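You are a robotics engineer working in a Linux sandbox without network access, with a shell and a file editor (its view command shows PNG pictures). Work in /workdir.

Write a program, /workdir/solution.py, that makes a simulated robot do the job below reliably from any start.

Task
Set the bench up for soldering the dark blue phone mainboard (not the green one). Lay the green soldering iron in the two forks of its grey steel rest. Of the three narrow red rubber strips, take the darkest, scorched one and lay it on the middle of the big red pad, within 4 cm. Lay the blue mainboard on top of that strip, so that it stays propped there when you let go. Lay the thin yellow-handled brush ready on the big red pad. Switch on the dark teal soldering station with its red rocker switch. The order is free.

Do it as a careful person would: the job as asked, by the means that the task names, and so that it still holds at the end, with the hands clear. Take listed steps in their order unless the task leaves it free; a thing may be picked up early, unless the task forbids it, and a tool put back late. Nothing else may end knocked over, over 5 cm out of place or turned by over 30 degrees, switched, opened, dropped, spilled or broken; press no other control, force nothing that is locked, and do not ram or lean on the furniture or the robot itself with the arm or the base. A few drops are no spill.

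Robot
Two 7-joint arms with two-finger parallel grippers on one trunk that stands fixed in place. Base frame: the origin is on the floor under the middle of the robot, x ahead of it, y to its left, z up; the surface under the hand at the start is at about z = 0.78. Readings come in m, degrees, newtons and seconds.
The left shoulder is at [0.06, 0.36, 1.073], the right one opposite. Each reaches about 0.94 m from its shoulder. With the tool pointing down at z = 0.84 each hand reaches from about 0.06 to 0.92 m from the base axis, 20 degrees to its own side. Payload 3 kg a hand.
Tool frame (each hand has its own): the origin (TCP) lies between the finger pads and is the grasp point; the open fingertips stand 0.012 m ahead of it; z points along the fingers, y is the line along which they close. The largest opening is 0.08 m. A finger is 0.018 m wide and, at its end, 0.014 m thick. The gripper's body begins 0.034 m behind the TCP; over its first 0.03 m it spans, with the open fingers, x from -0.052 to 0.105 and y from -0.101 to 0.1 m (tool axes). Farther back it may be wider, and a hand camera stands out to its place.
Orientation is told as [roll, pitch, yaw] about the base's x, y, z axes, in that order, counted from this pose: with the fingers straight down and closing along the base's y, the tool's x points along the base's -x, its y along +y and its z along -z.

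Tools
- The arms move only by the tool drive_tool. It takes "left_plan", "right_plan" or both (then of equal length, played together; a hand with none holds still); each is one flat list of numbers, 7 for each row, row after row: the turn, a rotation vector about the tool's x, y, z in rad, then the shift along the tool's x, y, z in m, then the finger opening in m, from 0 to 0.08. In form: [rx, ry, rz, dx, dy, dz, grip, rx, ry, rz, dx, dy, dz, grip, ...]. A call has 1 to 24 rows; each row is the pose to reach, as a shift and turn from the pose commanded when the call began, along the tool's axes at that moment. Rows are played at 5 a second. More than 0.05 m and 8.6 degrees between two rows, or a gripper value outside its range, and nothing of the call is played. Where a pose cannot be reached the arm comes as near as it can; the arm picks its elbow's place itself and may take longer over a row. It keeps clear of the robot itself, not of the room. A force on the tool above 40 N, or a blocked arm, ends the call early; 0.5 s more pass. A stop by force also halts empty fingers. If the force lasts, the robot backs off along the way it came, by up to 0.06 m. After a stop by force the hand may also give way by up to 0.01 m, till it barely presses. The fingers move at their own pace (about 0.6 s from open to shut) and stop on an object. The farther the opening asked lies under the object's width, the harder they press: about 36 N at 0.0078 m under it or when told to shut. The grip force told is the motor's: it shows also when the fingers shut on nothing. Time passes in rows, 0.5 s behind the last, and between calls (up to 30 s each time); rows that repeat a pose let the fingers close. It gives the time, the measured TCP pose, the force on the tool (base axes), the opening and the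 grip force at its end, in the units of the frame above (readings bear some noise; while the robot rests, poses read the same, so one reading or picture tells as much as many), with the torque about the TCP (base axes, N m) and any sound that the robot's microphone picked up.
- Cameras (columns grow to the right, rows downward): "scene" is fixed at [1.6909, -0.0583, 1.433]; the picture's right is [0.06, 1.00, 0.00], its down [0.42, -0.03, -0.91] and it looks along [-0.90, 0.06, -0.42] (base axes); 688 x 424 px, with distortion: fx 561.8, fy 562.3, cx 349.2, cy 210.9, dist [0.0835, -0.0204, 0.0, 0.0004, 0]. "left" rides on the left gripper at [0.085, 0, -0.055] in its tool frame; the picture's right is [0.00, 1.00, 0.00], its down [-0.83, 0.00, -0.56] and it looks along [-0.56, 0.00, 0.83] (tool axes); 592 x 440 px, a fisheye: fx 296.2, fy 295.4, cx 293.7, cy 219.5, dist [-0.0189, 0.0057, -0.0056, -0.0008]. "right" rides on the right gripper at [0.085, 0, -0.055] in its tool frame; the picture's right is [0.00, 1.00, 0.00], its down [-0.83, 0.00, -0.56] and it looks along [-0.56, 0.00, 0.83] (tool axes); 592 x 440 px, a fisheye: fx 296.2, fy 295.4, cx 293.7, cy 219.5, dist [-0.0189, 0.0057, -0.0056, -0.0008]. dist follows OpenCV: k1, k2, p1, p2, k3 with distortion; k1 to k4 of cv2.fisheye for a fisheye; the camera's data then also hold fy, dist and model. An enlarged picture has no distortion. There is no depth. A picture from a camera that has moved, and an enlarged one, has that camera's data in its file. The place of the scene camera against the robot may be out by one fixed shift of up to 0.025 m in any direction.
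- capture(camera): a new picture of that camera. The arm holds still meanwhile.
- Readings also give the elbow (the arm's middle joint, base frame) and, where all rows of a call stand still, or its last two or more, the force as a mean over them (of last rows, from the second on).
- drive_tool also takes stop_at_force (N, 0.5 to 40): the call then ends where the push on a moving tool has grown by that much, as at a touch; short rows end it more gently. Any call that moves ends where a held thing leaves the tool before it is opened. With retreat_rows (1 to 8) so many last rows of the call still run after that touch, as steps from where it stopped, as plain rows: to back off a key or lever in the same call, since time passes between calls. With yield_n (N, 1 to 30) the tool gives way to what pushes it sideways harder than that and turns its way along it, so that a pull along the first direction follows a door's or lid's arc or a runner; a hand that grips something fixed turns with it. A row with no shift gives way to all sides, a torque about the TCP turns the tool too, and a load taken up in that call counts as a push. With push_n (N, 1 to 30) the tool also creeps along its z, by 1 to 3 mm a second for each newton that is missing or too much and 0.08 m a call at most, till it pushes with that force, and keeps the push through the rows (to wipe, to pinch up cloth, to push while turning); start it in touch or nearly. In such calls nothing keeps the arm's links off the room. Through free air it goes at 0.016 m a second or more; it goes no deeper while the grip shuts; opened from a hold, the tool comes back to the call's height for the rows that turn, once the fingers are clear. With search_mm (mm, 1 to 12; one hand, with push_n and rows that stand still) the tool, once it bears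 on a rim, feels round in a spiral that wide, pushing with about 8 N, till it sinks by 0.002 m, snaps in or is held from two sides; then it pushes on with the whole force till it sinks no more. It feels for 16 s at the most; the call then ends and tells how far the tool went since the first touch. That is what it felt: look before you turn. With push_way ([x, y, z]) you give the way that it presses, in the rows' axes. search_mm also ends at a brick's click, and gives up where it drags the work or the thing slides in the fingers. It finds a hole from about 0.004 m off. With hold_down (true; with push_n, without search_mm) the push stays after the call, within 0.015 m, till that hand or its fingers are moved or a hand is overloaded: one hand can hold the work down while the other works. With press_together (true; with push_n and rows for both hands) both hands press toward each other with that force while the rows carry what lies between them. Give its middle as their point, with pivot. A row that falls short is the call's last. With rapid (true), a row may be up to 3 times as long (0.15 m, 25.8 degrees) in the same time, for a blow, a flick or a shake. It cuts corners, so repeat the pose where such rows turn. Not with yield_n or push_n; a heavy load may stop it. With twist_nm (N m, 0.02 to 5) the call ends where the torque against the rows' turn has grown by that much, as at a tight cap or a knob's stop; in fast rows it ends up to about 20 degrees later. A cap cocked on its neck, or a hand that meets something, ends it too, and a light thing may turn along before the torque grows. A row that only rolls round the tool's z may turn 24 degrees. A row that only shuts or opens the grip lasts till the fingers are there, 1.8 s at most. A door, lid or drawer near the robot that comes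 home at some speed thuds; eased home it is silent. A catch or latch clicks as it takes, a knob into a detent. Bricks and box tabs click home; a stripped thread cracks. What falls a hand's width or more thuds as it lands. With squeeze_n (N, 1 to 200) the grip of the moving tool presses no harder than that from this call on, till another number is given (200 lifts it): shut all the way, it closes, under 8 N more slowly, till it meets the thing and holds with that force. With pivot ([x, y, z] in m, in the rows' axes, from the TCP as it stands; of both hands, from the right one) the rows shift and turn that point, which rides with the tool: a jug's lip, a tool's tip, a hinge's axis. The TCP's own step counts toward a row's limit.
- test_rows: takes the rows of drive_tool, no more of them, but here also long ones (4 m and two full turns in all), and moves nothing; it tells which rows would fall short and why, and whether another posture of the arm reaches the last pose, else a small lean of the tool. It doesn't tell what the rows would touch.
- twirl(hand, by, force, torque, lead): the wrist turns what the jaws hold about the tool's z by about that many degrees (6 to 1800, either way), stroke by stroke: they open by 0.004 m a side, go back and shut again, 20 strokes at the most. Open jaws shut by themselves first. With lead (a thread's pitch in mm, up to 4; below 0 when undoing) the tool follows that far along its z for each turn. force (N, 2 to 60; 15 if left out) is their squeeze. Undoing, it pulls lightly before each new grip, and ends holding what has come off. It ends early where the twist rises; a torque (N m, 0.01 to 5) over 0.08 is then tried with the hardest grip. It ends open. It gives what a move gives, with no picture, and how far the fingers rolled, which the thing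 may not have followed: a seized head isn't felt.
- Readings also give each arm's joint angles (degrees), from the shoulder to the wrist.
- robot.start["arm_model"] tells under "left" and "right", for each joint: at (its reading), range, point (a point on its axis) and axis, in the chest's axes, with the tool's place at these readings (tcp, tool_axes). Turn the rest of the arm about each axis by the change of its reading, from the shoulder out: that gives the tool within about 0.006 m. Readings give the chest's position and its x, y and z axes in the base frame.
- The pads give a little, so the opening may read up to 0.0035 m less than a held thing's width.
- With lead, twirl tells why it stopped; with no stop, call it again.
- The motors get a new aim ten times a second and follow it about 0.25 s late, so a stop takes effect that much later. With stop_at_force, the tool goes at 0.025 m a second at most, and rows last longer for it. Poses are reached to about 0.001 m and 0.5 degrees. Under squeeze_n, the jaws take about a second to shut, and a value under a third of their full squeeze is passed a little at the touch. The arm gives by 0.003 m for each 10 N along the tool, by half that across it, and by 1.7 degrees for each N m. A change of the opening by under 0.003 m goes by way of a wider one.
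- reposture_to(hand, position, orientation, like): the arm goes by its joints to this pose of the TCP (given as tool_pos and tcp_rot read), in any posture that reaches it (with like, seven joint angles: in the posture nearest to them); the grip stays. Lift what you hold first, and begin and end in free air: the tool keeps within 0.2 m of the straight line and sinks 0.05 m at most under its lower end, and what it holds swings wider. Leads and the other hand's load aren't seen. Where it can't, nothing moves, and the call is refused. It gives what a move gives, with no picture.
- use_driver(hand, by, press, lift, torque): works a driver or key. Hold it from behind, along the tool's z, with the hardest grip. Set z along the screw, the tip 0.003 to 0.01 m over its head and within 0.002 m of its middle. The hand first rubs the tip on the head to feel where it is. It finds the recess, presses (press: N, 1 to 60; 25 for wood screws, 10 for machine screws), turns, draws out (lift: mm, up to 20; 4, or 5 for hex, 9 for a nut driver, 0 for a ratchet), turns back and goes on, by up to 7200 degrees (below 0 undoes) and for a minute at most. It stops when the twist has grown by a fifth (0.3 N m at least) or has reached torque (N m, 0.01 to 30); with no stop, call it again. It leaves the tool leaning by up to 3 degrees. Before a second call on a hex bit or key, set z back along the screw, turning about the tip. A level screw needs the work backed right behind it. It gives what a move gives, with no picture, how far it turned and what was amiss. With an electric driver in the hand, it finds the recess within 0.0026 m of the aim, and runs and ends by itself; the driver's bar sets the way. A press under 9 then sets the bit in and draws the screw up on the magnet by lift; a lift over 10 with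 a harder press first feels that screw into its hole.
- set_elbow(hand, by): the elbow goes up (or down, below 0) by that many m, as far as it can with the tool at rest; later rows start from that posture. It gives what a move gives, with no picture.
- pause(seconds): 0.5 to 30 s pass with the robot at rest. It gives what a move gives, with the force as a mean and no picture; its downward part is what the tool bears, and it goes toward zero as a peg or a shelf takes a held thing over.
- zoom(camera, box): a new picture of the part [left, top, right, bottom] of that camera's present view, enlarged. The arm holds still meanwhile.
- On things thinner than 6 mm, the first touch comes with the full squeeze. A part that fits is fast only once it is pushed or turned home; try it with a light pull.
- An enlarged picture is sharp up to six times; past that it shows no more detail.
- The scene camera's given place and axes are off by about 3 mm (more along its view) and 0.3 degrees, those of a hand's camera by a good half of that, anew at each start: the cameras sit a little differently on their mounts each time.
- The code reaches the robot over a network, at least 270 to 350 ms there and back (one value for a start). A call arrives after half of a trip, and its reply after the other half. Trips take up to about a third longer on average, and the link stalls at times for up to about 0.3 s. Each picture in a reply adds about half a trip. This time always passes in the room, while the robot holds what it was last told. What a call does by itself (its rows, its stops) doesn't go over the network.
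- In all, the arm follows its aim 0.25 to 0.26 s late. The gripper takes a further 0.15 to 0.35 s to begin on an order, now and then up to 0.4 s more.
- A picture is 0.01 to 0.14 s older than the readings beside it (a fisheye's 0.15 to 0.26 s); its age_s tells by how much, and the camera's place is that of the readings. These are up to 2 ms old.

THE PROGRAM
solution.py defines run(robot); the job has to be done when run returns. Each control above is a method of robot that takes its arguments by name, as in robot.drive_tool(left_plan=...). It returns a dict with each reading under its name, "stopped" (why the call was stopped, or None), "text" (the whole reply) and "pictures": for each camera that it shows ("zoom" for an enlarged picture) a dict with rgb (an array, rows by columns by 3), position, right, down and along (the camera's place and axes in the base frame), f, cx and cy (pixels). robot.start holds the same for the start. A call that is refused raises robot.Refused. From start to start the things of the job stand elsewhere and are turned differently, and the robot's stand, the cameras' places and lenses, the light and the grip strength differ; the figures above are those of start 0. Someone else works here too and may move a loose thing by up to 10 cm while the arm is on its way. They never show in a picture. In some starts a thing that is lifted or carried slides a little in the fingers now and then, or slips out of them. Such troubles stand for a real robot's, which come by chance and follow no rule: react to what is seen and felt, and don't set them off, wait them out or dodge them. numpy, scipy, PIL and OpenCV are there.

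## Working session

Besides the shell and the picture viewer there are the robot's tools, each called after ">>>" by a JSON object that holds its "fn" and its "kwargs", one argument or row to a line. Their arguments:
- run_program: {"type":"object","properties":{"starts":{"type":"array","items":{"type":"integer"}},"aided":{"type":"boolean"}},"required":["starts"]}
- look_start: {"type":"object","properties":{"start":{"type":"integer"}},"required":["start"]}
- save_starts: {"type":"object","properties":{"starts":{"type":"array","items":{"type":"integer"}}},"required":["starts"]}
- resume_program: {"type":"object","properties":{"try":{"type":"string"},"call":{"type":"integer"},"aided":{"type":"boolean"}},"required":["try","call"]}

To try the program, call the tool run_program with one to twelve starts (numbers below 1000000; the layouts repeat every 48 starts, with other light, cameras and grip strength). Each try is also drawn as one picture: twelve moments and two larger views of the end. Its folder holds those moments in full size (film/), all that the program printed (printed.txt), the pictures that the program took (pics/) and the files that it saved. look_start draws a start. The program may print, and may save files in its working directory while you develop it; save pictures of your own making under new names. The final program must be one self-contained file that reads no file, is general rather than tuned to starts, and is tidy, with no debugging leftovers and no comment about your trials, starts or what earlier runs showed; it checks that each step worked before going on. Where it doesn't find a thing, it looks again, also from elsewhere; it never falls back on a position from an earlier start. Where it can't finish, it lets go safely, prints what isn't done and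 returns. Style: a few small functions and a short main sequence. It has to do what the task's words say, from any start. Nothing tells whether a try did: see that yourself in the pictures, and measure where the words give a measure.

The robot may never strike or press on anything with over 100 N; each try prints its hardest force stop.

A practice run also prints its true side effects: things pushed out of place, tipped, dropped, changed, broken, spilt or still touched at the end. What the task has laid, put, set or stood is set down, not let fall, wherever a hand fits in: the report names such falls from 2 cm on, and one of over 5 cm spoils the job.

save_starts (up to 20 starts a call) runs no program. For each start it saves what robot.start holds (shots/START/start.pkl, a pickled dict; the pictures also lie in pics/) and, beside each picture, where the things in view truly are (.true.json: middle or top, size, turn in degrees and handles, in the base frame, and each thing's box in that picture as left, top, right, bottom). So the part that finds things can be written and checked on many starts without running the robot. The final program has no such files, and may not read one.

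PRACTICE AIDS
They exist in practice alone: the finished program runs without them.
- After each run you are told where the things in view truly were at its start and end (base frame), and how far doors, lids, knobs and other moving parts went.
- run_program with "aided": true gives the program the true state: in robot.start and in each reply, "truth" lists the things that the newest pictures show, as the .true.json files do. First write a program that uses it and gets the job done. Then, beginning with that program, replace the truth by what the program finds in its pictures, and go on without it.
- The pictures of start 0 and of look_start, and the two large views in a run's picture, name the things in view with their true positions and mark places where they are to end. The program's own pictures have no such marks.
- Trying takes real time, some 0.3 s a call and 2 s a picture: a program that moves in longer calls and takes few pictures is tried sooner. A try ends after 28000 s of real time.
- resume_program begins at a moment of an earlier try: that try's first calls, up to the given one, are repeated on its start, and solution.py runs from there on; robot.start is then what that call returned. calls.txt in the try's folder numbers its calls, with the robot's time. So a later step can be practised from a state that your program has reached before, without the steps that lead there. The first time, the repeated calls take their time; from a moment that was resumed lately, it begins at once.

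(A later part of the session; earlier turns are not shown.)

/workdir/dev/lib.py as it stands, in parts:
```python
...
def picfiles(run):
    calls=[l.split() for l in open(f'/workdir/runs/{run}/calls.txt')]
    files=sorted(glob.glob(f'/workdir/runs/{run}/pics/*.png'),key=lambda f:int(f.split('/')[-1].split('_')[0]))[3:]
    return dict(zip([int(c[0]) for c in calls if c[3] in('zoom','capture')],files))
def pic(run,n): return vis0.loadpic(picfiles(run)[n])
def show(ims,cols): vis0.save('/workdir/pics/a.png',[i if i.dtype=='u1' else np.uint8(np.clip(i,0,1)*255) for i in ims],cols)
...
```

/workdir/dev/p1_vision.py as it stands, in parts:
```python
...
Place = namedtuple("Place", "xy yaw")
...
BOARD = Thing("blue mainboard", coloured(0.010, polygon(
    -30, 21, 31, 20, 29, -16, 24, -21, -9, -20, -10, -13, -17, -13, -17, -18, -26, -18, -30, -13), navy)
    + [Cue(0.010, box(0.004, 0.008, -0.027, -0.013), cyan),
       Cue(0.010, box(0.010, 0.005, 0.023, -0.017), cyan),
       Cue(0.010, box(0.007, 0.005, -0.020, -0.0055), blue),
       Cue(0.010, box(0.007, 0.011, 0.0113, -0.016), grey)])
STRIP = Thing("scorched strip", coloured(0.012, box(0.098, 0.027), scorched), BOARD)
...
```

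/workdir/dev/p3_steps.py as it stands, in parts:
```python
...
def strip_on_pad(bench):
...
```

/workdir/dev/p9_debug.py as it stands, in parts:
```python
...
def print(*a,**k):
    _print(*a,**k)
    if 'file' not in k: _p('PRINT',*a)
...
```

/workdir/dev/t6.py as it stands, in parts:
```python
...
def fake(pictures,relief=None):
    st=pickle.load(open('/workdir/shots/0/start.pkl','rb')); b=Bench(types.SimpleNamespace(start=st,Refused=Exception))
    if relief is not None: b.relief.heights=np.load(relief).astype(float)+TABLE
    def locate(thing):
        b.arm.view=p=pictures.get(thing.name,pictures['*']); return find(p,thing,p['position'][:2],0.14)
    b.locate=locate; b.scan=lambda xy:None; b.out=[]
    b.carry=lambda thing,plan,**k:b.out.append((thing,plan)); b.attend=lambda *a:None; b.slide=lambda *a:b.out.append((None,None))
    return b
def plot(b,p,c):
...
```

```bash
cd /workdir && cat dev/p9_debug.py; cat dev/lib.py
```

```text
# ---- dev only
import pickle, time as _time
_names={PAD.name:'red soldering pad',STRIP.name:'scorched rubber block',BOARD.name:'blue phone mainboard',IRON.name:'soldering iron',BRUSH.name:'yellow flux brush',REST.name:'iron rest',SWITCH.name:'soldering station switch'}
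_truths={}
_T={'t':0,'n':0,'truth':{}}
def _f(a,n=4): return np.round(np.asarray(a,float),n).tolist()
def _wrap(o,name,after):
    f=getattr(o,name) if not isinstance(o,dict) else o[name]
    def g(*a,**k):
        r=f(*a,**k); after(r,*a,**k); return r
    setattr(o,name,g) if not isinstance(o,dict) else o.__setitem__(name,g)
_log=open('log.txt','w')
def _p(*a): print('%6.1f #%d'%(_T['t'],_T['n']),*a,file=_log,flush=True)
def _fit(r,picture,thing,centre,reach,step,yaws,hidden):
    if step<0.002 and (r[1]>0.4 or not picture.get('model')):
        t=picture.get('truth',{}).get(_names[thing.name]); e=''
        if t:
            c=np.array(t.get('centre',t.get('top')))[:2]
            if thing is IRON: c=placed([0.013,0],Place(c,t['yaw']))
            e='err %s truth %s'%(_f((r[0].xy-c)*1000,1),[t.get(k) for k in('centre','yaw','tilt')])
        _p('  fit',thing.name,'wide' if picture.get('model') else 'zoom',_f(r[0].xy),int(r[0].yaw),'%.2f'%r[1],'M' if hidden else '',e)
_wrap(globals(),'best_fit',_fit)
_carry=Bench.carry
def _c(s,thing,plan,**k):
    _p('CARRY',s.arm.side,thing.name,'%.2f'%plan.cost,tuple(plan.grip),_f(plan.start,3),_f(plan.goal,3)); _carry(s,thing,plan,**k)
Bench.carry=_c
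_wrap(Bench,'slide',lambda r,s,*a:_p('SLID',_f(s.hints[STRIP.name])))
_wrap(Arm,'touch',lambda r,s,pose,*a,**k:_p('touch',_f(s.pose),'off',_f((s.pose-pose)[:3]*1000,1)))
_wrap(Arm,'jaws',lambda r,s,o,**k:_p('jaws',round(o,4),s.width))
_wrap(Arm,'calibrate',lambda r,s,*a:_p('camera error',s.side,s.camera_error))
class _Spy:
    def __init__(s,r): s.r=r; s.start=r.start; s.Refused=r.Refused
    def __getattr__(s,name):
        def call(**k):
            t0=_time.time(); r=getattr(s.r,name)(**k); _T[name]=_T.get(name,0)+_time.time()-t0; _T['t']=r.get('time',_T['t']); _T['n']+=1
            for p in r.get('pictures',{}).values(): p['truth']={t['name']:t for t in r.get('truth',[])}
            if name in('zoom','capture') and r.get('truth'):
                _truths[_T['n']]={t['name']:t for t in r['truth'] if t['name'] in _names.values()}; pickle.dump(_truths,open('truths.pkl','wb'))
            if name=='drive_tool':
                side='left' if 'left_plan' in k else 'right'
                if r['stopped'] and 'as much as was asked' not in r['stopped'] or r.get('heard') or any('reach' in q for q in r): _p('!!',r[side+'_tool_pos'],r[side+'_tcp_rot'],r[side+'_width'],r['stopped'],r.get('heard'),[(q,v) for q,v in r.items() if 'reach' in q],r[side+'_joint angles'])
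            return r
        return call
_run=run; _Bench=Bench.__init__
def _init(s,robot): _Bench(s,robot); _T['bench']=s
Bench.__init__=_init
_print=print
def print(*a,**k):
    _print(*a,**k)
    if 'file' not in k: _p('PRINT',*a)
def run(robot):
    t0=_time.time()
    try: _run(_Spy(robot))
    finally: np.save('relief.npy',np.float16(_T['bench'].relief.heights-TABLE)); _p('real',_time.time()-t0,'cpu',_time.process_time(),{k:round(_T.get(k,0)) for k in('drive_tool','zoom','capture')})
_wrap(Bench,'plan_on_pad',lambda r,s,thing,*a:_p('  plan',thing.name,'%.2f'%r.cost,tuple(r.grip)))
import sys,glob,json,types,numpy as np,cv2,vis0
src=open('/workdir/dev/p1_vision.py').read()+open('/workdir/dev/p2_motion.py').read()+open('/workdir/dev/p3_steps.py').read()
exec(src,globals())
def picfiles(run):
    calls=[l.split() for l in open(f'/workdir/runs/{run}/calls.txt')]
    files=sorted(glob.glob(f'/workdir/runs/{run}/pics/*.png'),key=lambda f:int(f.split('/')[-1].split('_')[0]))[3:]
    return dict(zip([int(c[0]) for c in calls if c[3] in('zoom','capture')],files))
def pic(run,n): return vis0.loadpic(picfiles(run)[n])
def show(ims,cols): vis0.save('/workdir/pics/a.png',[i if i.dtype=='u1' else np.uint8(np.clip(i,0,1)*255) for i in ims],cols)
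def find2(picture, thing, centre, reach):
    cover = thing.cover and find(picture, thing.cover, centre, reach)
    hidden = partial(covers, thing.cover, cover, margin=0.002) if cover else None
    rough, f0 = best_fit(picture, thing, centre, reach, 0.0025, np.arange(-180, 180, 4),hidden)
    place, fit = best_fit(picture, thing, rough.xy, 0.035, 0.001, rough.yaw + np.r_[-4:5,176:185],hidden)
    return np.round(place.xy,4).tolist(),int(place.yaw),round(float(f0),2),round(float(fit),2),bool(cover)
```

```bash
cd /workdir && for f in t6 t12 t16 t17 t18 vis0; do echo "--- $f"; cat dev/$f.py; done; ls runs | tr '\n' ' '
```

```text
--- t6
from lib import *
import time,pickle
class Stop(Exception): pass
def draw(im,c,res,pts,col):
    for q in np.int32(np.rint((pts-c)/res+(len(im)-1)/2)):
        if (q>=0).all() and (q<len(im)-1).all(): im[q[0]:q[0]+2,q[1]:q[1]+2]=col
def fake(pictures,relief=None):
    st=pickle.load(open('/workdir/shots/0/start.pkl','rb')); b=Bench(types.SimpleNamespace(start=st,Refused=Exception))
    if relief is not None: b.relief.heights=np.load(relief).astype(float)+TABLE
    def locate(thing):
        b.arm.view=p=pictures.get(thing.name,pictures['*']); return find(p,thing,p['position'][:2],0.14)
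    b.locate=locate; b.scan=lambda xy:None; b.out=[]
    b.carry=lambda thing,plan,**k:b.out.append((thing,plan)); b.attend=lambda *a:None; b.slide=lambda *a:b.out.append((None,None))
    return b
def plot(b,p,c):
    res=0.0008; xy=grid(c,200,res); im=top_view(p,xy,0.008)[0]; g=ground_in(p,b.pad)
    t=g.taken[tuple(np.int32((xy-g.xy[0,0])*1000+.5).clip(0,400).transpose(2,0,1))]; im[t]=im[t]*0.5+[0,0.25,0]
    for thing,plan in b.out:
        if not thing: print('slide'); continue
        print(thing.name,'%.2f'%plan.cost,tuple(plan.grip),np.round(plan.start,3),np.round(plan.goal,3),np.round(plan.goal[:2]-b.pad.xy,3))
        draw(im,c,res,placed(fingertips(gap(plan.grip)),Place(plan.start[:2],plan.start[3])),(1,1,0))
        G=Place(plan.goal[:2],plan.goal[3]); draw(im,c,res,placed(fingertips(plan.grip.width+0.01),G),(1,1,1))
        draw(im,c,res,placed(relative(body(thing),Place(plan.grip.spot,plan.grip.turn)),G),(0,1,1))
    return im
if __name__=='__main__':
    R='010_start0'; ims=[]
    for step,pp in((strip_on_pad,{'*':243,STRIP.name:245}),(strip_on_pad,{'*':259,STRIP.name:261}),(strip_on_pad,{'*':271,STRIP.name:273}),(board_on_strip,{'*':287})):
        P={k:pic(R,n) for k,n in pp.items()}; b=fake(P,f'../runs/{R}/relief.npy'); b.pad=Place(np.array([0.371,0.019]),-92); t0=time.time(); step(b); print('%.1fs'%(time.time()-t0))
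        ims.append(plot(b,P['*'],b.pad.xy))
    b.out=[]; ims.append(plot(b,pic(R,261),np.array([0.41,0.14])))
    h=np.load(f'../runs/{R}/relief.npy').astype('f4')[50:290,120:360]; ims.append(cv2.resize(cv2.applyColorMap(np.uint8(np.clip(np.sqrt(h.clip(0)/0.25)*255,0,255)),cv2.COLORMAP_TURBO)[...,::-1],(401,401),interpolation=0))
    show(ims,3)
--- t12
from lib import *
import sys
def relief_img(R,x0=0.2,x1=1.0,y0=-0.1,y1=0.7,sc=3):
    h=np.load(f'../runs/{R}/relief.npy').astype('f4'); i0,i1,j0,j1=[int(v/0.004) for v in (x0,x1,y0+0.8,y1+0.8)]
    h=h[i0:i1,j0:j1]; im=cv2.applyColorMap(np.uint8(np.clip(np.sqrt(h.clip(0)/0.25)*255,0,255)),cv2.COLORMAP_TURBO)[...,::-1]
    im=cv2.resize(im,None,fx=sc,fy=sc,interpolation=0).copy()
    for x in np.arange(x0,x1,0.1): cv2.putText(im,'%.1f'%x,(2,int((x-x0)/0.004*sc)+5),0,0.4,(255,255,255))
    for y in np.arange(y0,y1,0.1): cv2.putText(im,'%.1f'%y,(int((y-y0)/0.004*sc)-8,12),0,0.4,(255,255,255))
    return im
if __name__=='__main__':
    R='016_start3'; im=relief_img(R)
    def P(x,y): return int((y+0.1)/0.004*3),int((x-0.2)/0.004*3)
    cv2.line(im,P(0.861,0.498),P(0.416,0.207),(255,255,255)); cv2.circle(im,P(0.6366,0.3506),4,(255,0,255),-1)
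    pf=picfiles(R); print([k for k in pf if 90<k<135])
    ks=[k for k in pf if 96<k<135]
    ims=[im]+[cv2.resize(pic(R,k)['rgb'],None,fx=600/592,fy=600/592) for k in ks]
    ims=[np.pad(i,((0,600-i.shape[0]),(0,600-i.shape[1]),(0,0))) for i in ims]
    print(ks); show([ims[0]]+ims[2:7],3)
--- t16
from t6 import *
import sys
for R,k in (('016_start11',165),('016_start3',107),('016_start13',133),('016_start1',None),('016_start5',None),('016_start0',None)):
    if k is None: k=int([l for l in open(f'../runs/{R}/log.txt') if 'CARRY' in l and 'brush' in l][0].split()[1][1:])
    b=fake({'*':pic(R,k)},f'../runs/{R}/relief.npy'); b.pad=Place(np.array([0.322,0.02]),-92); t0=time.time()
    P=b.picks(BRUSH,*b.sight(BRUSH)); print(R,'%.1fs'%(time.time()-t0))
    for p in P[:4]: print('  %.2f'%p.cost,tuple(p.grip),np.round(p.start,3).tolist(),'hazard %.2f over %.3f'%(b.hazard(p.start,gap(p.grip)),b.arm.overreach(p.start)))
--- t17
from lib import *
import pickle
def rest_pics(R):
    T=pickle.load(open(f'../runs/{R}/truths.pkl','rb')); pf=picfiles(R); got=[]
    for k,t in T.items():
        if 'iron rest' in t and 'zoom' in pf.get(k,''):
            p=pic(R,k); r=t['iron rest']; c=np.array(r.get('centre',r.get('top'))[:2])
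            if distance(p['position'][:2],c)<0.05: got.append((k,p,c,t.get('soldering iron',{}).get('centre',[0,0,0])[2]))
    return got
if __name__=='__main__':
  ims=[]
  for R in ('018_start6','018_start11','018_start4','018_start15','018_start2'):
    got=rest_pics(R)
    for k,p,c,z in [got[0]]+[g for g in got if g[3]>0.805][:1]:
        v=top_view(p,grid(c,250,0.0005),0.005)[0][150:350]; ims.append(np.clip(v*1.4,0,1)); print(R,k,z,find2(p,REST,c,0.12),np.round(c,3))
  show(ims,2)
--- t18
from t17 import *
import os
def gleam(rgb):
    light=np.log(rgb.mean(axis=2)+0.03)
    return grey(rgb)*np.clip((light-cv2.GaussianBlur(light,None,SIG))/K,0,1)
TIPS=[(x,y) for x in(-0.04,0.04) for y in(-0.0205,0.0205)]
if not os.path.exists('rest.pkl'):
    D=[]
    for R in [f'018_start{s}' for s in(6,11,4,15,2,3,9,10)]+[f'016_start{s}' for s in(0,1,3,5,11,13)]:
        got=rest_pics(R); sel=[got[0]]+[g for g in got if g[3]>0.805][:2]
        D+=[(R,k,p,c,'in' if z>0.805 else 'out') for k,p,c,z in sel]
        k=[k for k in picfiles(R)][2]; D.append((R,k,pic(R,k),got[0][2],'wide'))
    pickle.dump(D,open('rest.pkl','wb'))
D=pickle.load(open('rest.pkl','rb'))
def ev(th):
    out={}
    for R,k,p,c,kind in D:
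        ctr=p['position'][:2] if kind=='wide' else c+[0.01,0.01]; reach=0.28 if kind=='wide' else 0.12
        xy,yaw,f0,f,_=find2(p,th,ctr,reach); ok=distance(np.array(xy),c)<0.008
        out.setdefault(kind,[]).append(f if ok else -f)
        if kind!='wide' and k<50:
            xy,yaw,f0,f,_=find2(p,th._replace(cover=None),c+[-0.09,-0.05] if kind=='in' else c+[0.07,0.09],0.03); out.setdefault('false',[]).append(f)
    for k,v in out.items(): print(' ',k,sorted(v)[-6:] if k=='false' else sorted(v)[:9])
for SIG,K,size in ((10,0.6,0.004),):
    base=[Cue(0.005,box(0.13,0.05))]; tips=[Cue(0.034,box(size,size,*t),gleam) for t in TIPS]
    print('tips'); ev(Thing('r',base*2+tips))
    print('tips+forks'); ev(Thing('r',base*2+tips+[Cue(0.025,box(0.004,0.036,*f),steel) for f in FORKS],IRON))
--- vis0
import numpy as np, cv2, pickle, glob
def project(pic, pts):
    rel = np.asarray(pts, float) - pic["position"]
    depth = np.maximum(rel @ pic["along"], 1e-6)
    a, b = rel @ pic["right"] / depth, rel @ pic["down"] / depth
    clear = b < 0.23
    if pic.get("model") == "fisheye":
        r = np.maximum(np.hypot(a, b), 1e-9); t = np.arctan(r)
        s = t * np.polyval([*pic["dist"][::-1], 1], t * t) / r
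        a, b = a * s, b * s; clear &= t < 0.98
    u, v = pic["f"] * a + pic["cx"], pic.get("fy", pic["f"]) * b + pic["cy"]
    h, w = pic["rgb"].shape[:2]
    return u, v, clear & (u >= 0) & (u <= w - 1) & (v >= 0) & (v <= h - 1)
def ortho(pic, c, half, z, res):
    s = np.arange(-half, half + res / 2, res)
    X, Y = np.meshgrid(c[0] + s, c[1] + s, indexing="ij")
    u, v, ok = project(pic, np.dstack([X, Y, np.full_like(X, z)]))
    im = cv2.remap(pic["rgb"], u.astype("f4"), v.astype("f4"), cv2.INTER_LINEAR)
    im[~ok] = 0
    return im, ok
def save(name, ims, cols):
    h = max(i.shape[0] for i in ims); w = max(i.shape[1] for i in ims); rows = -(-len(ims) // cols)
    o = np.zeros((h * rows, w * cols, 3), "u1")
    for k, i in enumerate(ims):
        if i.ndim == 2: i = np.dstack([i] * 3)
        o[k // cols * h:k // cols * h + i.shape[0], k % cols * w:k % cols * w + i.shape[1]] = i
    cv2.imwrite(name, o[..., ::-1])
def data(): return {p.split('/')[-2]: pickle.load(open(p, 'rb')) for p in sorted(glob.glob('/workdir/runs/*/data.pkl'))}
import json
def loadpic(p):
    d=json.load(open(p[:-4]+'.json')); d={k:(np.array(v) if isinstance(v,list) else v) for k,v in d.items()}
    d['rgb']=cv2.imread(p)[...,::-1].copy(); return d
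002_start0 003_start0 004_start0 005_start0 006_start0 007_start0 008_start1 008_start11 008_start3 008_start4 009_start0 010_start0 011_start0 011_start3 012_start0 013_start0 013_start144 013_start48 013_start96 014_start48 014_start96 015_start0 015_start48 015_start96 016_start0 016_start1 016_start11 016_start13 016_start3 016_start5 017_start3 018_start10 018_start11 018_start15 018_start2 018_start3 018_start4 018_start6 018_start9 019_start2 020_start2 
```

```bash
cd /workdir && grep -v "  fit" runs/018_start4/log.txt | cut -c1-230 | head -120
```

```text
  68.9 #25 camera error left [ 0.00162567 -0.00069441]
  78.5 #29 CARRY left soldering iron 8.58 ((0.02, 0.0), 0, 0, 0, 0, 0.012) [0.312, -0.081, 0.8, -102.0, 0.0] [0.347, -0.225, 0.816, -90.0, 0.0]
  91.2 #33 touch [0.3138, -0.0814, 0.8002, -102.0, 0.0] off [1.5, -0.3, 0.2]
  93.1 #34 jaws 0 0.0113
  94.6 #35 jaws 0 0.0107
  96.8 #36 !! [0.3227, -0.1235, 0.8473] [-0.4, 0.0, -98.6] 0.0 stopped in row 7 (left hand): the held thing left the tool; the commanded pose is now the measured one None [] [32.1, 24.2, 28.4, 126.6, -20.0, 33.7, -23.4]
  96.8 #36 PRINT iron_on_rest: stopped in row 7 (left hand): the held thing left the tool; the commanded pose is now the measured one
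 108.6 #42 CARRY left soldering iron 8.72 ((0.0, 0.0), 0, 0, 0, 0, 0.012) [0.314, -0.062, 0.8, -101.0, 0.0] [0.347, -0.204, 0.816, -90.0, 0.0]
 118.3 #45 touch [0.3138, -0.063, 0.8003, -101.2, 0.0] off [-0.4, -1.0, 0.3]
 119.8 #46 jaws 0 0.0114
 121.2 #47 jaws 0 0.0111
 128.7 #50 touch [0.3484, -0.204, 0.8165, -90.1, -0.1] off [1.9, 0.0, 0.5]
 131.2 #52 jaws 0.0211 0.0211
 149.6 #58 !! [0.0607, -0.1227, 1.0979] [-0.1, 20.0, -178.5] 0.0798 None None [('left hand out of reach, approached as far as the arm can', 'row 15 (row 15: the arm would meet the other arm; short by 0.006 m and 2.0 degrees)')] [7
 149.6 #58 PRINT iron_on_rest: a pose is out of reach
 167.5 #66   plan scorched strip 5.84 ((0.024, 0.0), 0, 0, 0, 0, 0.027)
 167.5 #66   plan scorched strip 1.51 ((0.016, 0.0), 180, 0, 0, 0, 0.027)
 167.5 #66   plan blue mainboard 2.62 ((0.007, 0.0), 180, 0, 0, 0, 0.044)
 167.5 #66 CARRY left blue mainboard 2.62 ((0.007, 0.0), 180, 0, 0, 0, 0.044) [0.383, 0.082, 0.8, -184.0, 0.0] [0.325, 0.083, 0.8, -92.0, 0.0]
 178.7 #69 touch [0.3834, 0.082, 0.8, -183.8, 0.1] off [0.4, -0.0, 0.0]
 181.2 #70 jaws 0 0.0423
 182.6 #71 jaws 0 0.0419
 190.4 #74 touch [0.325, 0.0832, 0.8011, -92.1, -0.2] off [0.3, 0.0, 1.1]
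 193.2 #76 jaws 0.0515 0.0513
 206.3 #83   plan scorched strip 4.07 ((0.016, 0.0), 180, 0, 0, 0, 0.027)
 206.3 #83   plan scorched strip 1.40 ((0.02, 0.0), 0, 0, 0, 0, 0.027)
 206.3 #83   plan blue mainboard 1.88 ((0.004, 0.0), 180, 0, 0, 0, 0.044)
 206.3 #83 CARRY left blue mainboard 1.88 ((0.004, 0.0), 180, 0, 0, 0, 0.044) [0.323, 0.08, 0.8, -92.0, 0.0] [0.324, 0.08, 0.8, -92.0, 0.0]
 216.7 #86 touch [0.3225, 0.0796, 0.8002, -91.8, -0.1] off [-0.1, -0.1, 0.2]
 218.2 #87 jaws 0 0.0429
 219.6 #88 jaws 0 0.0421
 225.5 #91 touch [0.3244, 0.0798, 0.8003, -91.9, -0.1] off [0.3, -0.4, 0.3]
 228.1 #93 jaws 0.0521 0.0518
 242.4 #100   plan scorched strip 4.07 ((0.016, 0.0), 180, 0, 0, 0, 0.027)
 242.4 #100   plan scorched strip 1.39 ((0.02, 0.0), 0, 0, 0, 0, 0.027)
 242.4 #100   plan blue mainboard 1.88 ((0.004, 0.0), 180, 0, 0, 0, 0.044)
 242.4 #100 CARRY left blue mainboard 1.88 ((0.004, 0.0), 180, 0, 0, 0, 0.044) [0.322, 0.079, 0.8, -91.0, 0.0] [0.323, 0.08, 0.8, -92.0, 0.0]
 254.2 #103 touch [0.3204, 0.0786, 0.8001, -91.1, -0.1] off [-1.6, -0.2, 0.1]
 256.9 #104 jaws 0 0.0422
 258.3 #105 jaws 0 0.0421
 264.2 #108 touch [0.3228, 0.0795, 0.8003, -92.2, -0.1] off [-0.3, -0.2, 0.3]
 267.4 #110 jaws 0.0521 0.052
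 281.8 #117   plan scorched strip 4.01 ((0.012, 0.0), 0, 0, 0, 0, 0.027)
 281.8 #117   plan scorched strip 1.39 ((0.024, 0.0), 0, 0, 0, 0, 0.027)
 281.8 #117   plan blue mainboard 1.89 ((0.004, 0.0), 180, 0, 0, 0, 0.044)
 281.8 #117 CARRY left blue mainboard 1.89 ((0.004, 0.0), 180, 0, 0, 0, 0.044) [0.321, 0.082, 0.8, -91.0, 0.0] [0.324, 0.08, 0.8, -92.0, 0.0]
 293.8 #120 touch [0.3205, 0.0818, 0.8002, -91.1, 0.2] off [-0.9, -0.2, 0.2]
 295.5 #121 jaws 0 0.0424
 296.9 #122 jaws 0 0.0419
 302.9 #125 touch [0.3245, 0.0795, 0.8011, -91.7, -0.1] off [0.4, -0.2, 1.1]
 305.8 #127 jaws 0.0516 0.0515
 320.5 #134   plan scorched strip 4.05 ((0.016, 0.0), 180, 0, 0, 0, 0.027)
 320.5 #134   plan scorched strip 1.40 ((0.02, 0.0), 0, 0, 0, 0, 0.027)
 320.5 #134   plan blue mainboard 1.88 ((0.004, 0.0), 180, 0, 0, 0, 0.044)
 320.5 #134 CARRY left blue mainboard 1.88 ((0.004, 0.0), 180, 0, 0, 0, 0.044) [0.322, 0.078, 0.8, -91.0, 0.0] [0.324, 0.08, 0.8, -92.0, 0.0]
 333.0 #137 touch [0.3224, 0.0786, 0.8005, -90.9, 0.1] off [0.3, 0.1, 0.5]
 334.5 #138 jaws 0 0.0427
 336.0 #139 jaws 0 0.0416
 341.8 #142 touch [0.3238, 0.0793, 0.8012, -92.0, 0.0] off [-0.3, -0.9, 1.2]
 344.3 #144 jaws 0.0516 0.0514
 358.9 #151   plan scorched strip 4.07 ((0.016, 0.0), 180, 0, 0, 0, 0.027)
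 358.9 #151   plan scorched strip 1.42 ((0.02, 0.0), 0, 0, 0, 0, 0.027)
 358.9 #151   plan blue mainboard 1.89 ((0.004, 0.0), 180, 0, 0, 0, 0.044)
 358.9 #151 CARRY left blue mainboard 1.89 ((0.004, 0.0), 180, 0, 0, 0, 0.044) [0.321, 0.079, 0.8, -90.0, 0.0] [0.324, 0.08, 0.8, -92.0, 0.0]
 370.7 #154 touch [0.3211, 0.0793, 0.8001, -89.9, 0.1] off [-0.2, 0.0, 0.1]
 373.4 #155 jaws 0 0.0422
 374.8 #156 jaws 0 0.0422
 380.6 #159 touch [0.324, 0.0791, 0.8012, -91.9, 0.0] off [-0.1, -0.6, 1.2]
 383.2 #161 jaws 0.0516 0.0515
 397.7 #168   plan scorched strip 4.07 ((0.016, 0.0), 180, 0, 0, 0, 0.027)
 397.7 #168   plan scorched strip 1.42 ((0.02, 0.0), 0, 0, 0, 0, 0.027)
 397.7 #168   plan blue mainboard 1.88 ((0.004, 0.0), 180, 0, 0, 0, 0.044)
 397.7 #168 CARRY left blue mainboard 1.88 ((0.004, 0.0), 180, 0, 0, 0, 0.044) [0.322, 0.079, 0.8, -91.0, 0.0] [0.324, 0.079, 0.8, -92.0, 0.0]
 409.2 #171 touch [0.3207, 0.0784, 0.8001, -90.8, 0.0] off [-0.9, -0.7, 0.1]
 410.7 #172 jaws 0 0.0428
 412.1 #173 jaws 0 0.0419
 418.0 #176 touch [0.3242, 0.079, 0.801, -91.9, 0.0] off [0.1, -0.2, 1.0]
 420.5 #178 jaws 0.0515 0.0516
 434.3 #185   plan scorched strip 4.06 ((0.016, 0.0), 180, 0, 0, 0, 0.027)
 434.3 #185   plan scorched strip 1.40 ((0.02, 0.0), 0, 0, 0, 0, 0.027)
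 434.3 #185   plan blue mainboard 1.89 ((0.004, 0.0), 180, 0, 0, 0, 0.044)
 434.3 #185 CARRY left blue mainboard 1.89 ((0.004, 0.0), 180, 0, 0, 0, 0.044) [0.321, 0.08, 0.8, -90.0, 0.0] [0.324, 0.08, 0.8, -92.0, 0.0]
 443.9 #188 touch [0.3202, 0.0805, 0.8004, -89.9, 0.1] off [-0.5, 1.0, 0.4]
 445.4 #189 jaws 0 0.0435
 446.8 #190 jaws 0 0.0419
 452.6 #193 touch [0.3238, 0.0793, 0.8011, -91.9, 0.1] off [-0.3, -0.4, 1.1]
 455.1 #195 jaws 0.0517 0.0516
 460.1 #198 PRINT board_on_strip: there is no strip on the middle of the pad
 493.9 #214   plan yellow brush 2.81 ((0.012, 0.0), 0, 12, 0, 0.012, 0.007)
 493.9 #214 CARRY left yellow brush 2.81 ((0.012, 0.0), 0, 12, 0, 0.012, 0.007) [0.657, 0.289, 0.794, -88.0, 12.0] [0.344, 0.009, 0.802, -122.0, 12.0]
 510.6 #218 touch [0.6582, 0.2896, 0.794, -88.0, 11.7] off [0.8, 0.2, 0.4]
 512.1 #219 jaws 0 0.0296
 513.5 #220 jaws 0 0.0144
 516.4 #222 jaws 0.042 0.0416
 518.1 #223 PRINT brush_on_pad: the fingers did not close well on the yellow brush
 552.8 #239   plan yellow brush 2.29 ((-0.024, 0.0), 180, -12, 0, -0.012, 0.007)
 552.8 #239 CARRY left yellow brush 2.29 ((-0.024, 0.0), 180, -12, 0, -0.012, 0.007) [0.663, 0.326, 0.794, 91.0, -12.0] [0.388, 0.067, 0.802, 48.0, -12.0]
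 571.5 #242 !! [0.6629, 0.3272, 0.8556] [0.0, -11.6, 90.3] 0.0418 None None [('left hand out of reach, approached as far as the arm can', 'row 1 (row 1: joint 1, 7 at its end (1 is at the shoulder); short by 0.032 m and 1.0 degree
 571.5 #242 PRINT brush_on_pad: a pose is out of reach
 605.6 #258   plan yellow brush 2.39 ((0.024, 0.0), 0, 12, 0, 0.012, 0.007)
 605.6 #258 CARRY left yellow brush 2.39 ((0.024, 0.0), 0, 12, 0, 0.012, 0.007) [0.664, 0.277, 0.794, -89.0, 12.0] [0.392, 0.07, 0.802, 48.0, 12.0]
 626.9 #262 touch [0.6623, 0.2763, 0.7938, -89.0, 12.2] off [-1.6, -0.9, 0.2]
 633.2 #263 jaws 0 0.0139
 634.7 #264 jaws 0 0.0128
 637.5 #266 jaws 0.042 0.042
 639.2 #267 PRINT brush_on_pad: the fingers did not close well on the yellow brush
 675.4 #283   plan yellow brush 2.29 ((0.012, 0.0), 0, 12, 0, 0.012, 0.007)
 675.4 #283 CARRY left yellow brush 2.29 ((0.012, 0.0), 0, 12, 0, 0.012, 0.007) [0.668, 0.291, 0.794, -88.0, 12.0] [0.344, 0.012, 0.802, -122.0, 12.0]
 693.5 #287 touch [0.6681, 0.2909, 0.794, -88.0, 12.1] off [0.2, -0.0, 0.4]
 699.7 #288 jaws 0 0.0151
 701.2 #289 jaws 0 0.0144
 704.1 #291 jaws 0.042 0.0416
 705.8 #292 PRINT brush_on_pad: the fingers did not close well on the yellow brush
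 740.6 #308   plan yellow brush 2.33 ((0.024, 0.0), 0, 12, 0, 0.012, 0.007)
 740.6 #308 CARRY left yellow brush 2.33 ((0.024, 0.0), 0, 12, 0, 0.012, 0.007) [0.676, 0.279, 0.794, -88.0, 12.0] [0.392, 0.071, 0.802, 48.0, 12.0]
 758.4 #312 touch [0.677, 0.2783, 0.794, -87.7, 11.9] off [1.2, -1.1, 0.4]
 759.9 #313 jaws 0 0.0277
 761.4 #314 jaws 0 0.013
 763.9 #316 jaws 0.042 0.0417
 765.5 #317 PRINT brush_on_pad: the fingers did not close well on the yellow brush
```

```bash
cd /workdir
cd dev && cat > t19.py <<'E'
from t6 import *
R='018_start4'; pf=picfiles(R); print([k for k in pf if k<100])
for l in open(f'../runs/{R}/log.txt'):
    if 'fit' in l and 150<float(l.split()[0])<210: print(l[:150].rstrip())
E
python t19.py; grep -v "  fit" ../runs/018_start3/log.txt | cut -c1-200 | sed -n 1,45p
```

```text
[4, 6, 8, 10, 12, 14, 16, 18, 20, 22, 25, 27, 29, 40, 42, 55, 57, 62, 64, 66, 79, 81, 83, 96, 98]
 157.3 #62   fit soldering iron zoom [0.343, -0.197] -90 0.72  err [-1.0, 6.0] truth [[0.344, -0.19, 0.811], -90.0, 45]
 157.3 #62   fit iron's rest zoom [0.348, -0.204] 89 0.56 M err [1.0, 1.0] truth [[0.347, -0.205, 0.8], 0.0, 0]
 157.3 #62   fit soldering iron zoom [0.3434, -0.197] -90 0.72  err [-0.6, 6.0] truth [[0.344, -0.19, 0.811], -90.0, 45]
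 163.8 #64   fit big red pad zoom [0.3715, 0.0185] -92 0.76  err [-0.5, -1.5] truth [[0.372, 0.02, 0.785], -92.0, 0]
 167.5 #66   fit blue mainboard zoom [0.376, 0.0825] -4 0.71  err [0.0, 2.5] truth [[0.376, 0.08, 0.79], -4.0, 0]
 167.5 #66   fit scorched strip zoom [0.409, 0.1435] -2 0.85 M err [0.0, -1.5] truth [[0.409, 0.145, 0.787], 0.0, 0]
 167.5 #66   fit blue mainboard zoom [0.376, 0.0825] -4 0.71  err [0.0, 2.5] truth [[0.376, 0.08, 0.79], -4.0, 0]
 198.5 #79   fit big red pad zoom [0.371, 0.0185] -92 0.76  err [-1.0, -1.5] truth [[0.372, 0.02, 0.785], -92.0, 0]
 202.4 #81   fit blue mainboard zoom [0.324, 0.077] 88 0.72  err [0.0, 2.0] truth [[0.324, 0.075, 0.79], 89.0, 0]
 202.4 #81   fit scorched strip zoom [0.408, 0.144] -2 0.84 M err [-1.0, -1.0] truth [[0.409, 0.145, 0.787], 0.0, 0]
 206.3 #83   fit blue mainboard zoom [0.3225, 0.0757] 88 0.71  err [-1.5, 0.7] truth [[0.324, 0.075, 0.79], 89.0, 0]
  68.2 #25 camera error left [ 0.00228541 -0.00113001]
  77.2 #29 CARRY left soldering iron 7.60 ((0.02, 0.0), 0, 0, 0, 0, 0.012) [0.314, 0.02, 0.8, -101.0, 0.0] [0.347, -0.125, 0.816, -90.0, 0.0]
  90.0 #33 touch [0.314, 0.0203, 0.8002, -100.9, 0.0] off [-0.2, 0.4, 0.2]
  93.4 #34 jaws 0 0.0106
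  94.8 #35 jaws 0 0.0105
 102.2 #38 touch [0.3471, -0.1254, 0.8164, -89.7, 0.0] off [0.1, -0.4, 0.4]
 104.6 #40 jaws 0.0205 0.0205
 119.9 #47   plan scorched strip 2.12 ((0.012, 0.0), 0, 0, 0, 0, 0.027)
 119.9 #47   plan scorched strip 1.69 ((0.012, 0.0), 0, 0, 0, 0, 0.027)
 119.9 #47   plan blue mainboard 1.85 ((0.004, 0.0), 180, 0, 0, 0, 0.044)
 135.8 #52 SLID [0.3615, 0.2431]
 163.4 #62 camera error right [-0.00149626 -0.00117738]
 170.9 #66   plan scorched strip 1.87 ((-0.024, 0.0), 0, 0, 0, 0, 0.027)
 170.9 #66   plan scorched strip 1.41 ((-0.02, 0.0), 0, 0, 0, 0, 0.027)
 170.9 #66   plan blue mainboard 2.38 ((0.007, 0.0), 180, 0, 0, 0, 0.044)
 170.9 #66 CARRY right scorched strip 1.87 ((-0.024, 0.0), 0, 0, 0, 0, 0.027) [0.338, 0.245, 0.8, -2.0, 0.0] [0.344, 0.132, 0.804, -92.0, 0.0]
 179.1 #67 !! [0.3383, 0.2451, 0.9223] [0.0, 0.2, -1.8] 0.0374 None None [('right hand out of reach, approached as far as the arm can', 'row 17 (row 17: the arm would meet the other arm; short by 0.02
 179.1 #67 PRINT strip_on_pad: a pose is out of reach
 190.9 #73   plan scorched strip 8.22 ((0.024, 0.0), 0, 0, 0, 0, 0.027)
 190.9 #73   plan scorched strip 5.92 ((0.0, 0.0), 0, 0, 0, 0, 0.027)
 190.9 #73   plan blue mainboard 1.99 ((0.004, 0.0), 0, 0, 0, 0, 0.044)
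 190.9 #73 CARRY right blue mainboard 1.99 ((0.004, 0.0), 0, 0, 0, 0, 0.044) [0.395, 0.204, 0.8, 91.0, 0.0] [0.324, 0.18, 0.8, 88.0, 0.0]
 203.8 #77 touch [0.3952, 0.2037, 0.8004, 91.1, 0.4] off [-0.2, -0.3, 0.4]
 205.7 #78 jaws 0 0.042
 207.1 #79 jaws 0 0.042
 213.6 #82 touch [0.3238, 0.1805, 0.8003, 88.0, -0.2] off [0.2, 0.3, 0.3]
 216.0 #84 jaws 0.052 0.0519
 226.5 #89   plan scorched strip 8.57 ((0.012, 0.0), 0, 0, 0, 0, 0.027)
 226.5 #89   plan scorched strip 6.01 ((0.0, 0.0), 0, 0, 0, 0, 0.027)
 226.5 #89   plan blue mainboard 1.89 ((0.004, 0.0), 0, 0, 0, 0, 0.044)
 226.5 #89 CARRY right blue mainboard 1.89 ((0.004, 0.0), 0, 0, 0, 0, 0.044) [0.321, 0.18, 0.8, 89.0, 0.0] [0.324, 0.18, 0.8, 88.0, 0.0]
 241.8 #92 touch [0.3215, 0.18, 0.8004, 89.1, 0.1] off [0.1, -0.5, 0.4]
 244.8 #93 jaws 0 0.0425
 246.3 #94 jaws 0 0.0421
 252.1 #97 touch [0.3236, 0.1797, 0.8002, 88.2, 0.0] off [-0.0, -0.5, 0.2]
 254.9 #99 jaws 0.0522 0.0521
 265.9 #104   plan scorched strip 8.58 ((0.008, 0.0), 0, 0, 0, 0, 0.027)
 265.9 #104   plan scorched strip 6.01 ((0.0, 0.0), 0, 0, 0, 0, 0.027)
 265.9 #104   plan blue mainboard 1.89 ((0.004, 0.0), 0, 0, 0, 0, 0.044)
 265.9 #104 CARRY right blue mainboard 1.89 ((0.004, 0.0), 0, 0, 0, 0, 0.044) [0.321, 0.179, 0.8, 89.0, 0.0] [0.324, 0.18, 0.8, 88.0, 0.0]
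 281.9 #107 touch [0.3216, 0.1789, 0.8002, 88.9, -0.2] off [0.4, 0.2, 0.2]
 283.9 #108 jaws 0 0.0423
 285.3 #109 jaws 0 0.0421
 291.2 #112 touch [0.3235, 0.1801, 0.8006, 87.8, 0.4] off [-0.1, -0.1, 0.6]
 293.8 #114 jaws 0.0521 0.0518
```

View /workdir/start0/pics/000_scene.png

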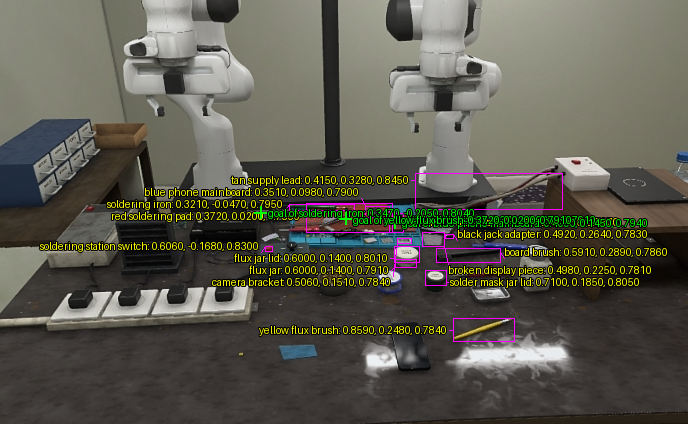

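```bash
cd /workdir/dev && grep '!!' ../runs/018_start3/log.txt | head -5 | cut -c1-420; cat > t19.py <<'E'
from t6 import *
R='018_start4'; ims=[]
for pp in ({'*':64,STRIP.name:66,BOARD.name:66},{'*':79,STRIP.name:81,BOARD.name:83}):
    P={k:pic(R,n) for k,n in pp.items()}; b=fake(P,f'../runs/{R}/relief.npy'); b.pad=Place(np.array([0.371,0.019]),-92); t0=time.time()
    out=[]; pl=b.plan_on_pad
    def spy(thing,*a):
        r=pl(thing,*a); out.append((thing,r)); return r
    b.plan_on_pad=spy; strip_on_pad(b); print('%.1fs'%(time.time()-t0))
    for o in out: b.out=[o]; ims.append(plot(b,P['*'],b.pad.xy+[0,0.02]))
show(ims,3)
E
python t19.py
```

```text
 179.1 #67 !! [0.3383, 0.2451, 0.9223] [0.0, 0.2, -1.8] 0.0374 None None [('right hand out of reach, approached as far as the arm can', 'row 17 (row 17: the arm would meet the other arm; short by 0.02 m and 0.0 degrees)')] [-58.4, -70.9, 98.4, 94.3, 71.4, 80.9, 32.0]
 529.5 #201 !! [0.6429, -0.0295, 1.0089] [0.0, 17.3, 38.7] 0.0 None None [('left hand out of reach, approached as far as the arm can', 'row 3 (row 3: joint 1 at its end (1 is at the shoulder); short by 0.009 m and 7.0 degrees)')] [163.8, -72.1, -93.3, 74.2, -54.7, 89.8, 96.7]
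 571.9 #215 !! [0.3023, 0.248, 1.0092] [0.1, 1.0, -87.7] 0.0 None None [('right hand out of reach, approached as far as the arm can', 'row 13 (row 13: joint 7 at its end (1 is at the shoulder); short by 0.007 m and 5.0 degrees)')] [-53.5, -78.3, 81.7, 93.9, 78.4, 96.8, 118.7]
 575.2 #217 !! [0.2847, 0.2034, 1.0324] [0.1, 1.0, -87.7] 0.0 None None [('right hand out of reach, approached as far as the arm can', "row 3 (row 3: the arm would meet the robot's body; short by 0.016 m and 0.0 degrees)")] [-46.3, -77.0, 77.9, 103.8, 75.2, 97.8, 115.1]
 591.6 #224 !! [0.27, 0.1479, 1.0084] [0.0, 3.7, -92.6] 0.062 None None [('right hand out of reach, approached as far as the arm can', "row 5 (row 5: the arm would meet the robot's body; short by 0.014 m and 4.0 degrees)")] [-33.4, -60.3, 83.6, 120.4, 64.4, 78.6, 118.9]
5.4s
scorched strip 5.56 ((0.02, 0.0), 0, 0, 0, 0, 0.027) [ 3.39e-01  1.47e-01  8.00e-01 -1.82e+02  0.00e+00] [ 3.25e-01  2.40e-02  8.04e-01 -1.82e+02  0.00e+00] [-0.044  0.005]
scorched strip 1.39 ((0.016, 0.0), 0, 0, 0, 0, 0.027) [ 3.43e-01  1.47e-01  8.00e-01 -1.82e+02  0.00e+00] [ 3.36e-01  1.50e-02  8.04e-01 -1.12e+02  0.00e+00] [-0.034 -0.003]
blue mainboard 2.45 ((0.0, 0.009), 270, 0, 0, 0, 0.063) [ 3.76e-01  9.20e-02  8.00e-01 -9.40e+01  0.00e+00] [ 3.31e-01  7.80e-02  8.00e-01 -1.72e+02  0.00e+00] [-0.038  0.059]
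6.0s
scorched strip 4.19 ((0.016, 0.0), 0, 0, 0, 0, 0.027) [ 3.43e-01  1.44e-01  8.00e-01 -1.82e+02  0.00e+00] [ 0.401  0.043  0.804 38.     0.   ] [0.031 0.027]
scorched strip 1.40 ((0.02, 0.0), 0, 0, 0, 0, 0.027) [ 3.39e-01  1.44e-01  8.00e-01 -1.82e+02  0.00e+00] [ 3.35e-01  9.00e-03  8.04e-01 -1.12e+02  0.00e+00] [-0.035 -0.007]
blue mainboard 3.56 ((0.0, 0.0), 90, 0, 0, 0, 0.063) [ 3.22e-01  7.40e-02  8.00e-01 -1.82e+02  0.00e+00] [ 4.17e-01  7.10e-02  8.00e-01 -1.62e+02  0.00e+00] [0.047 0.054]
```

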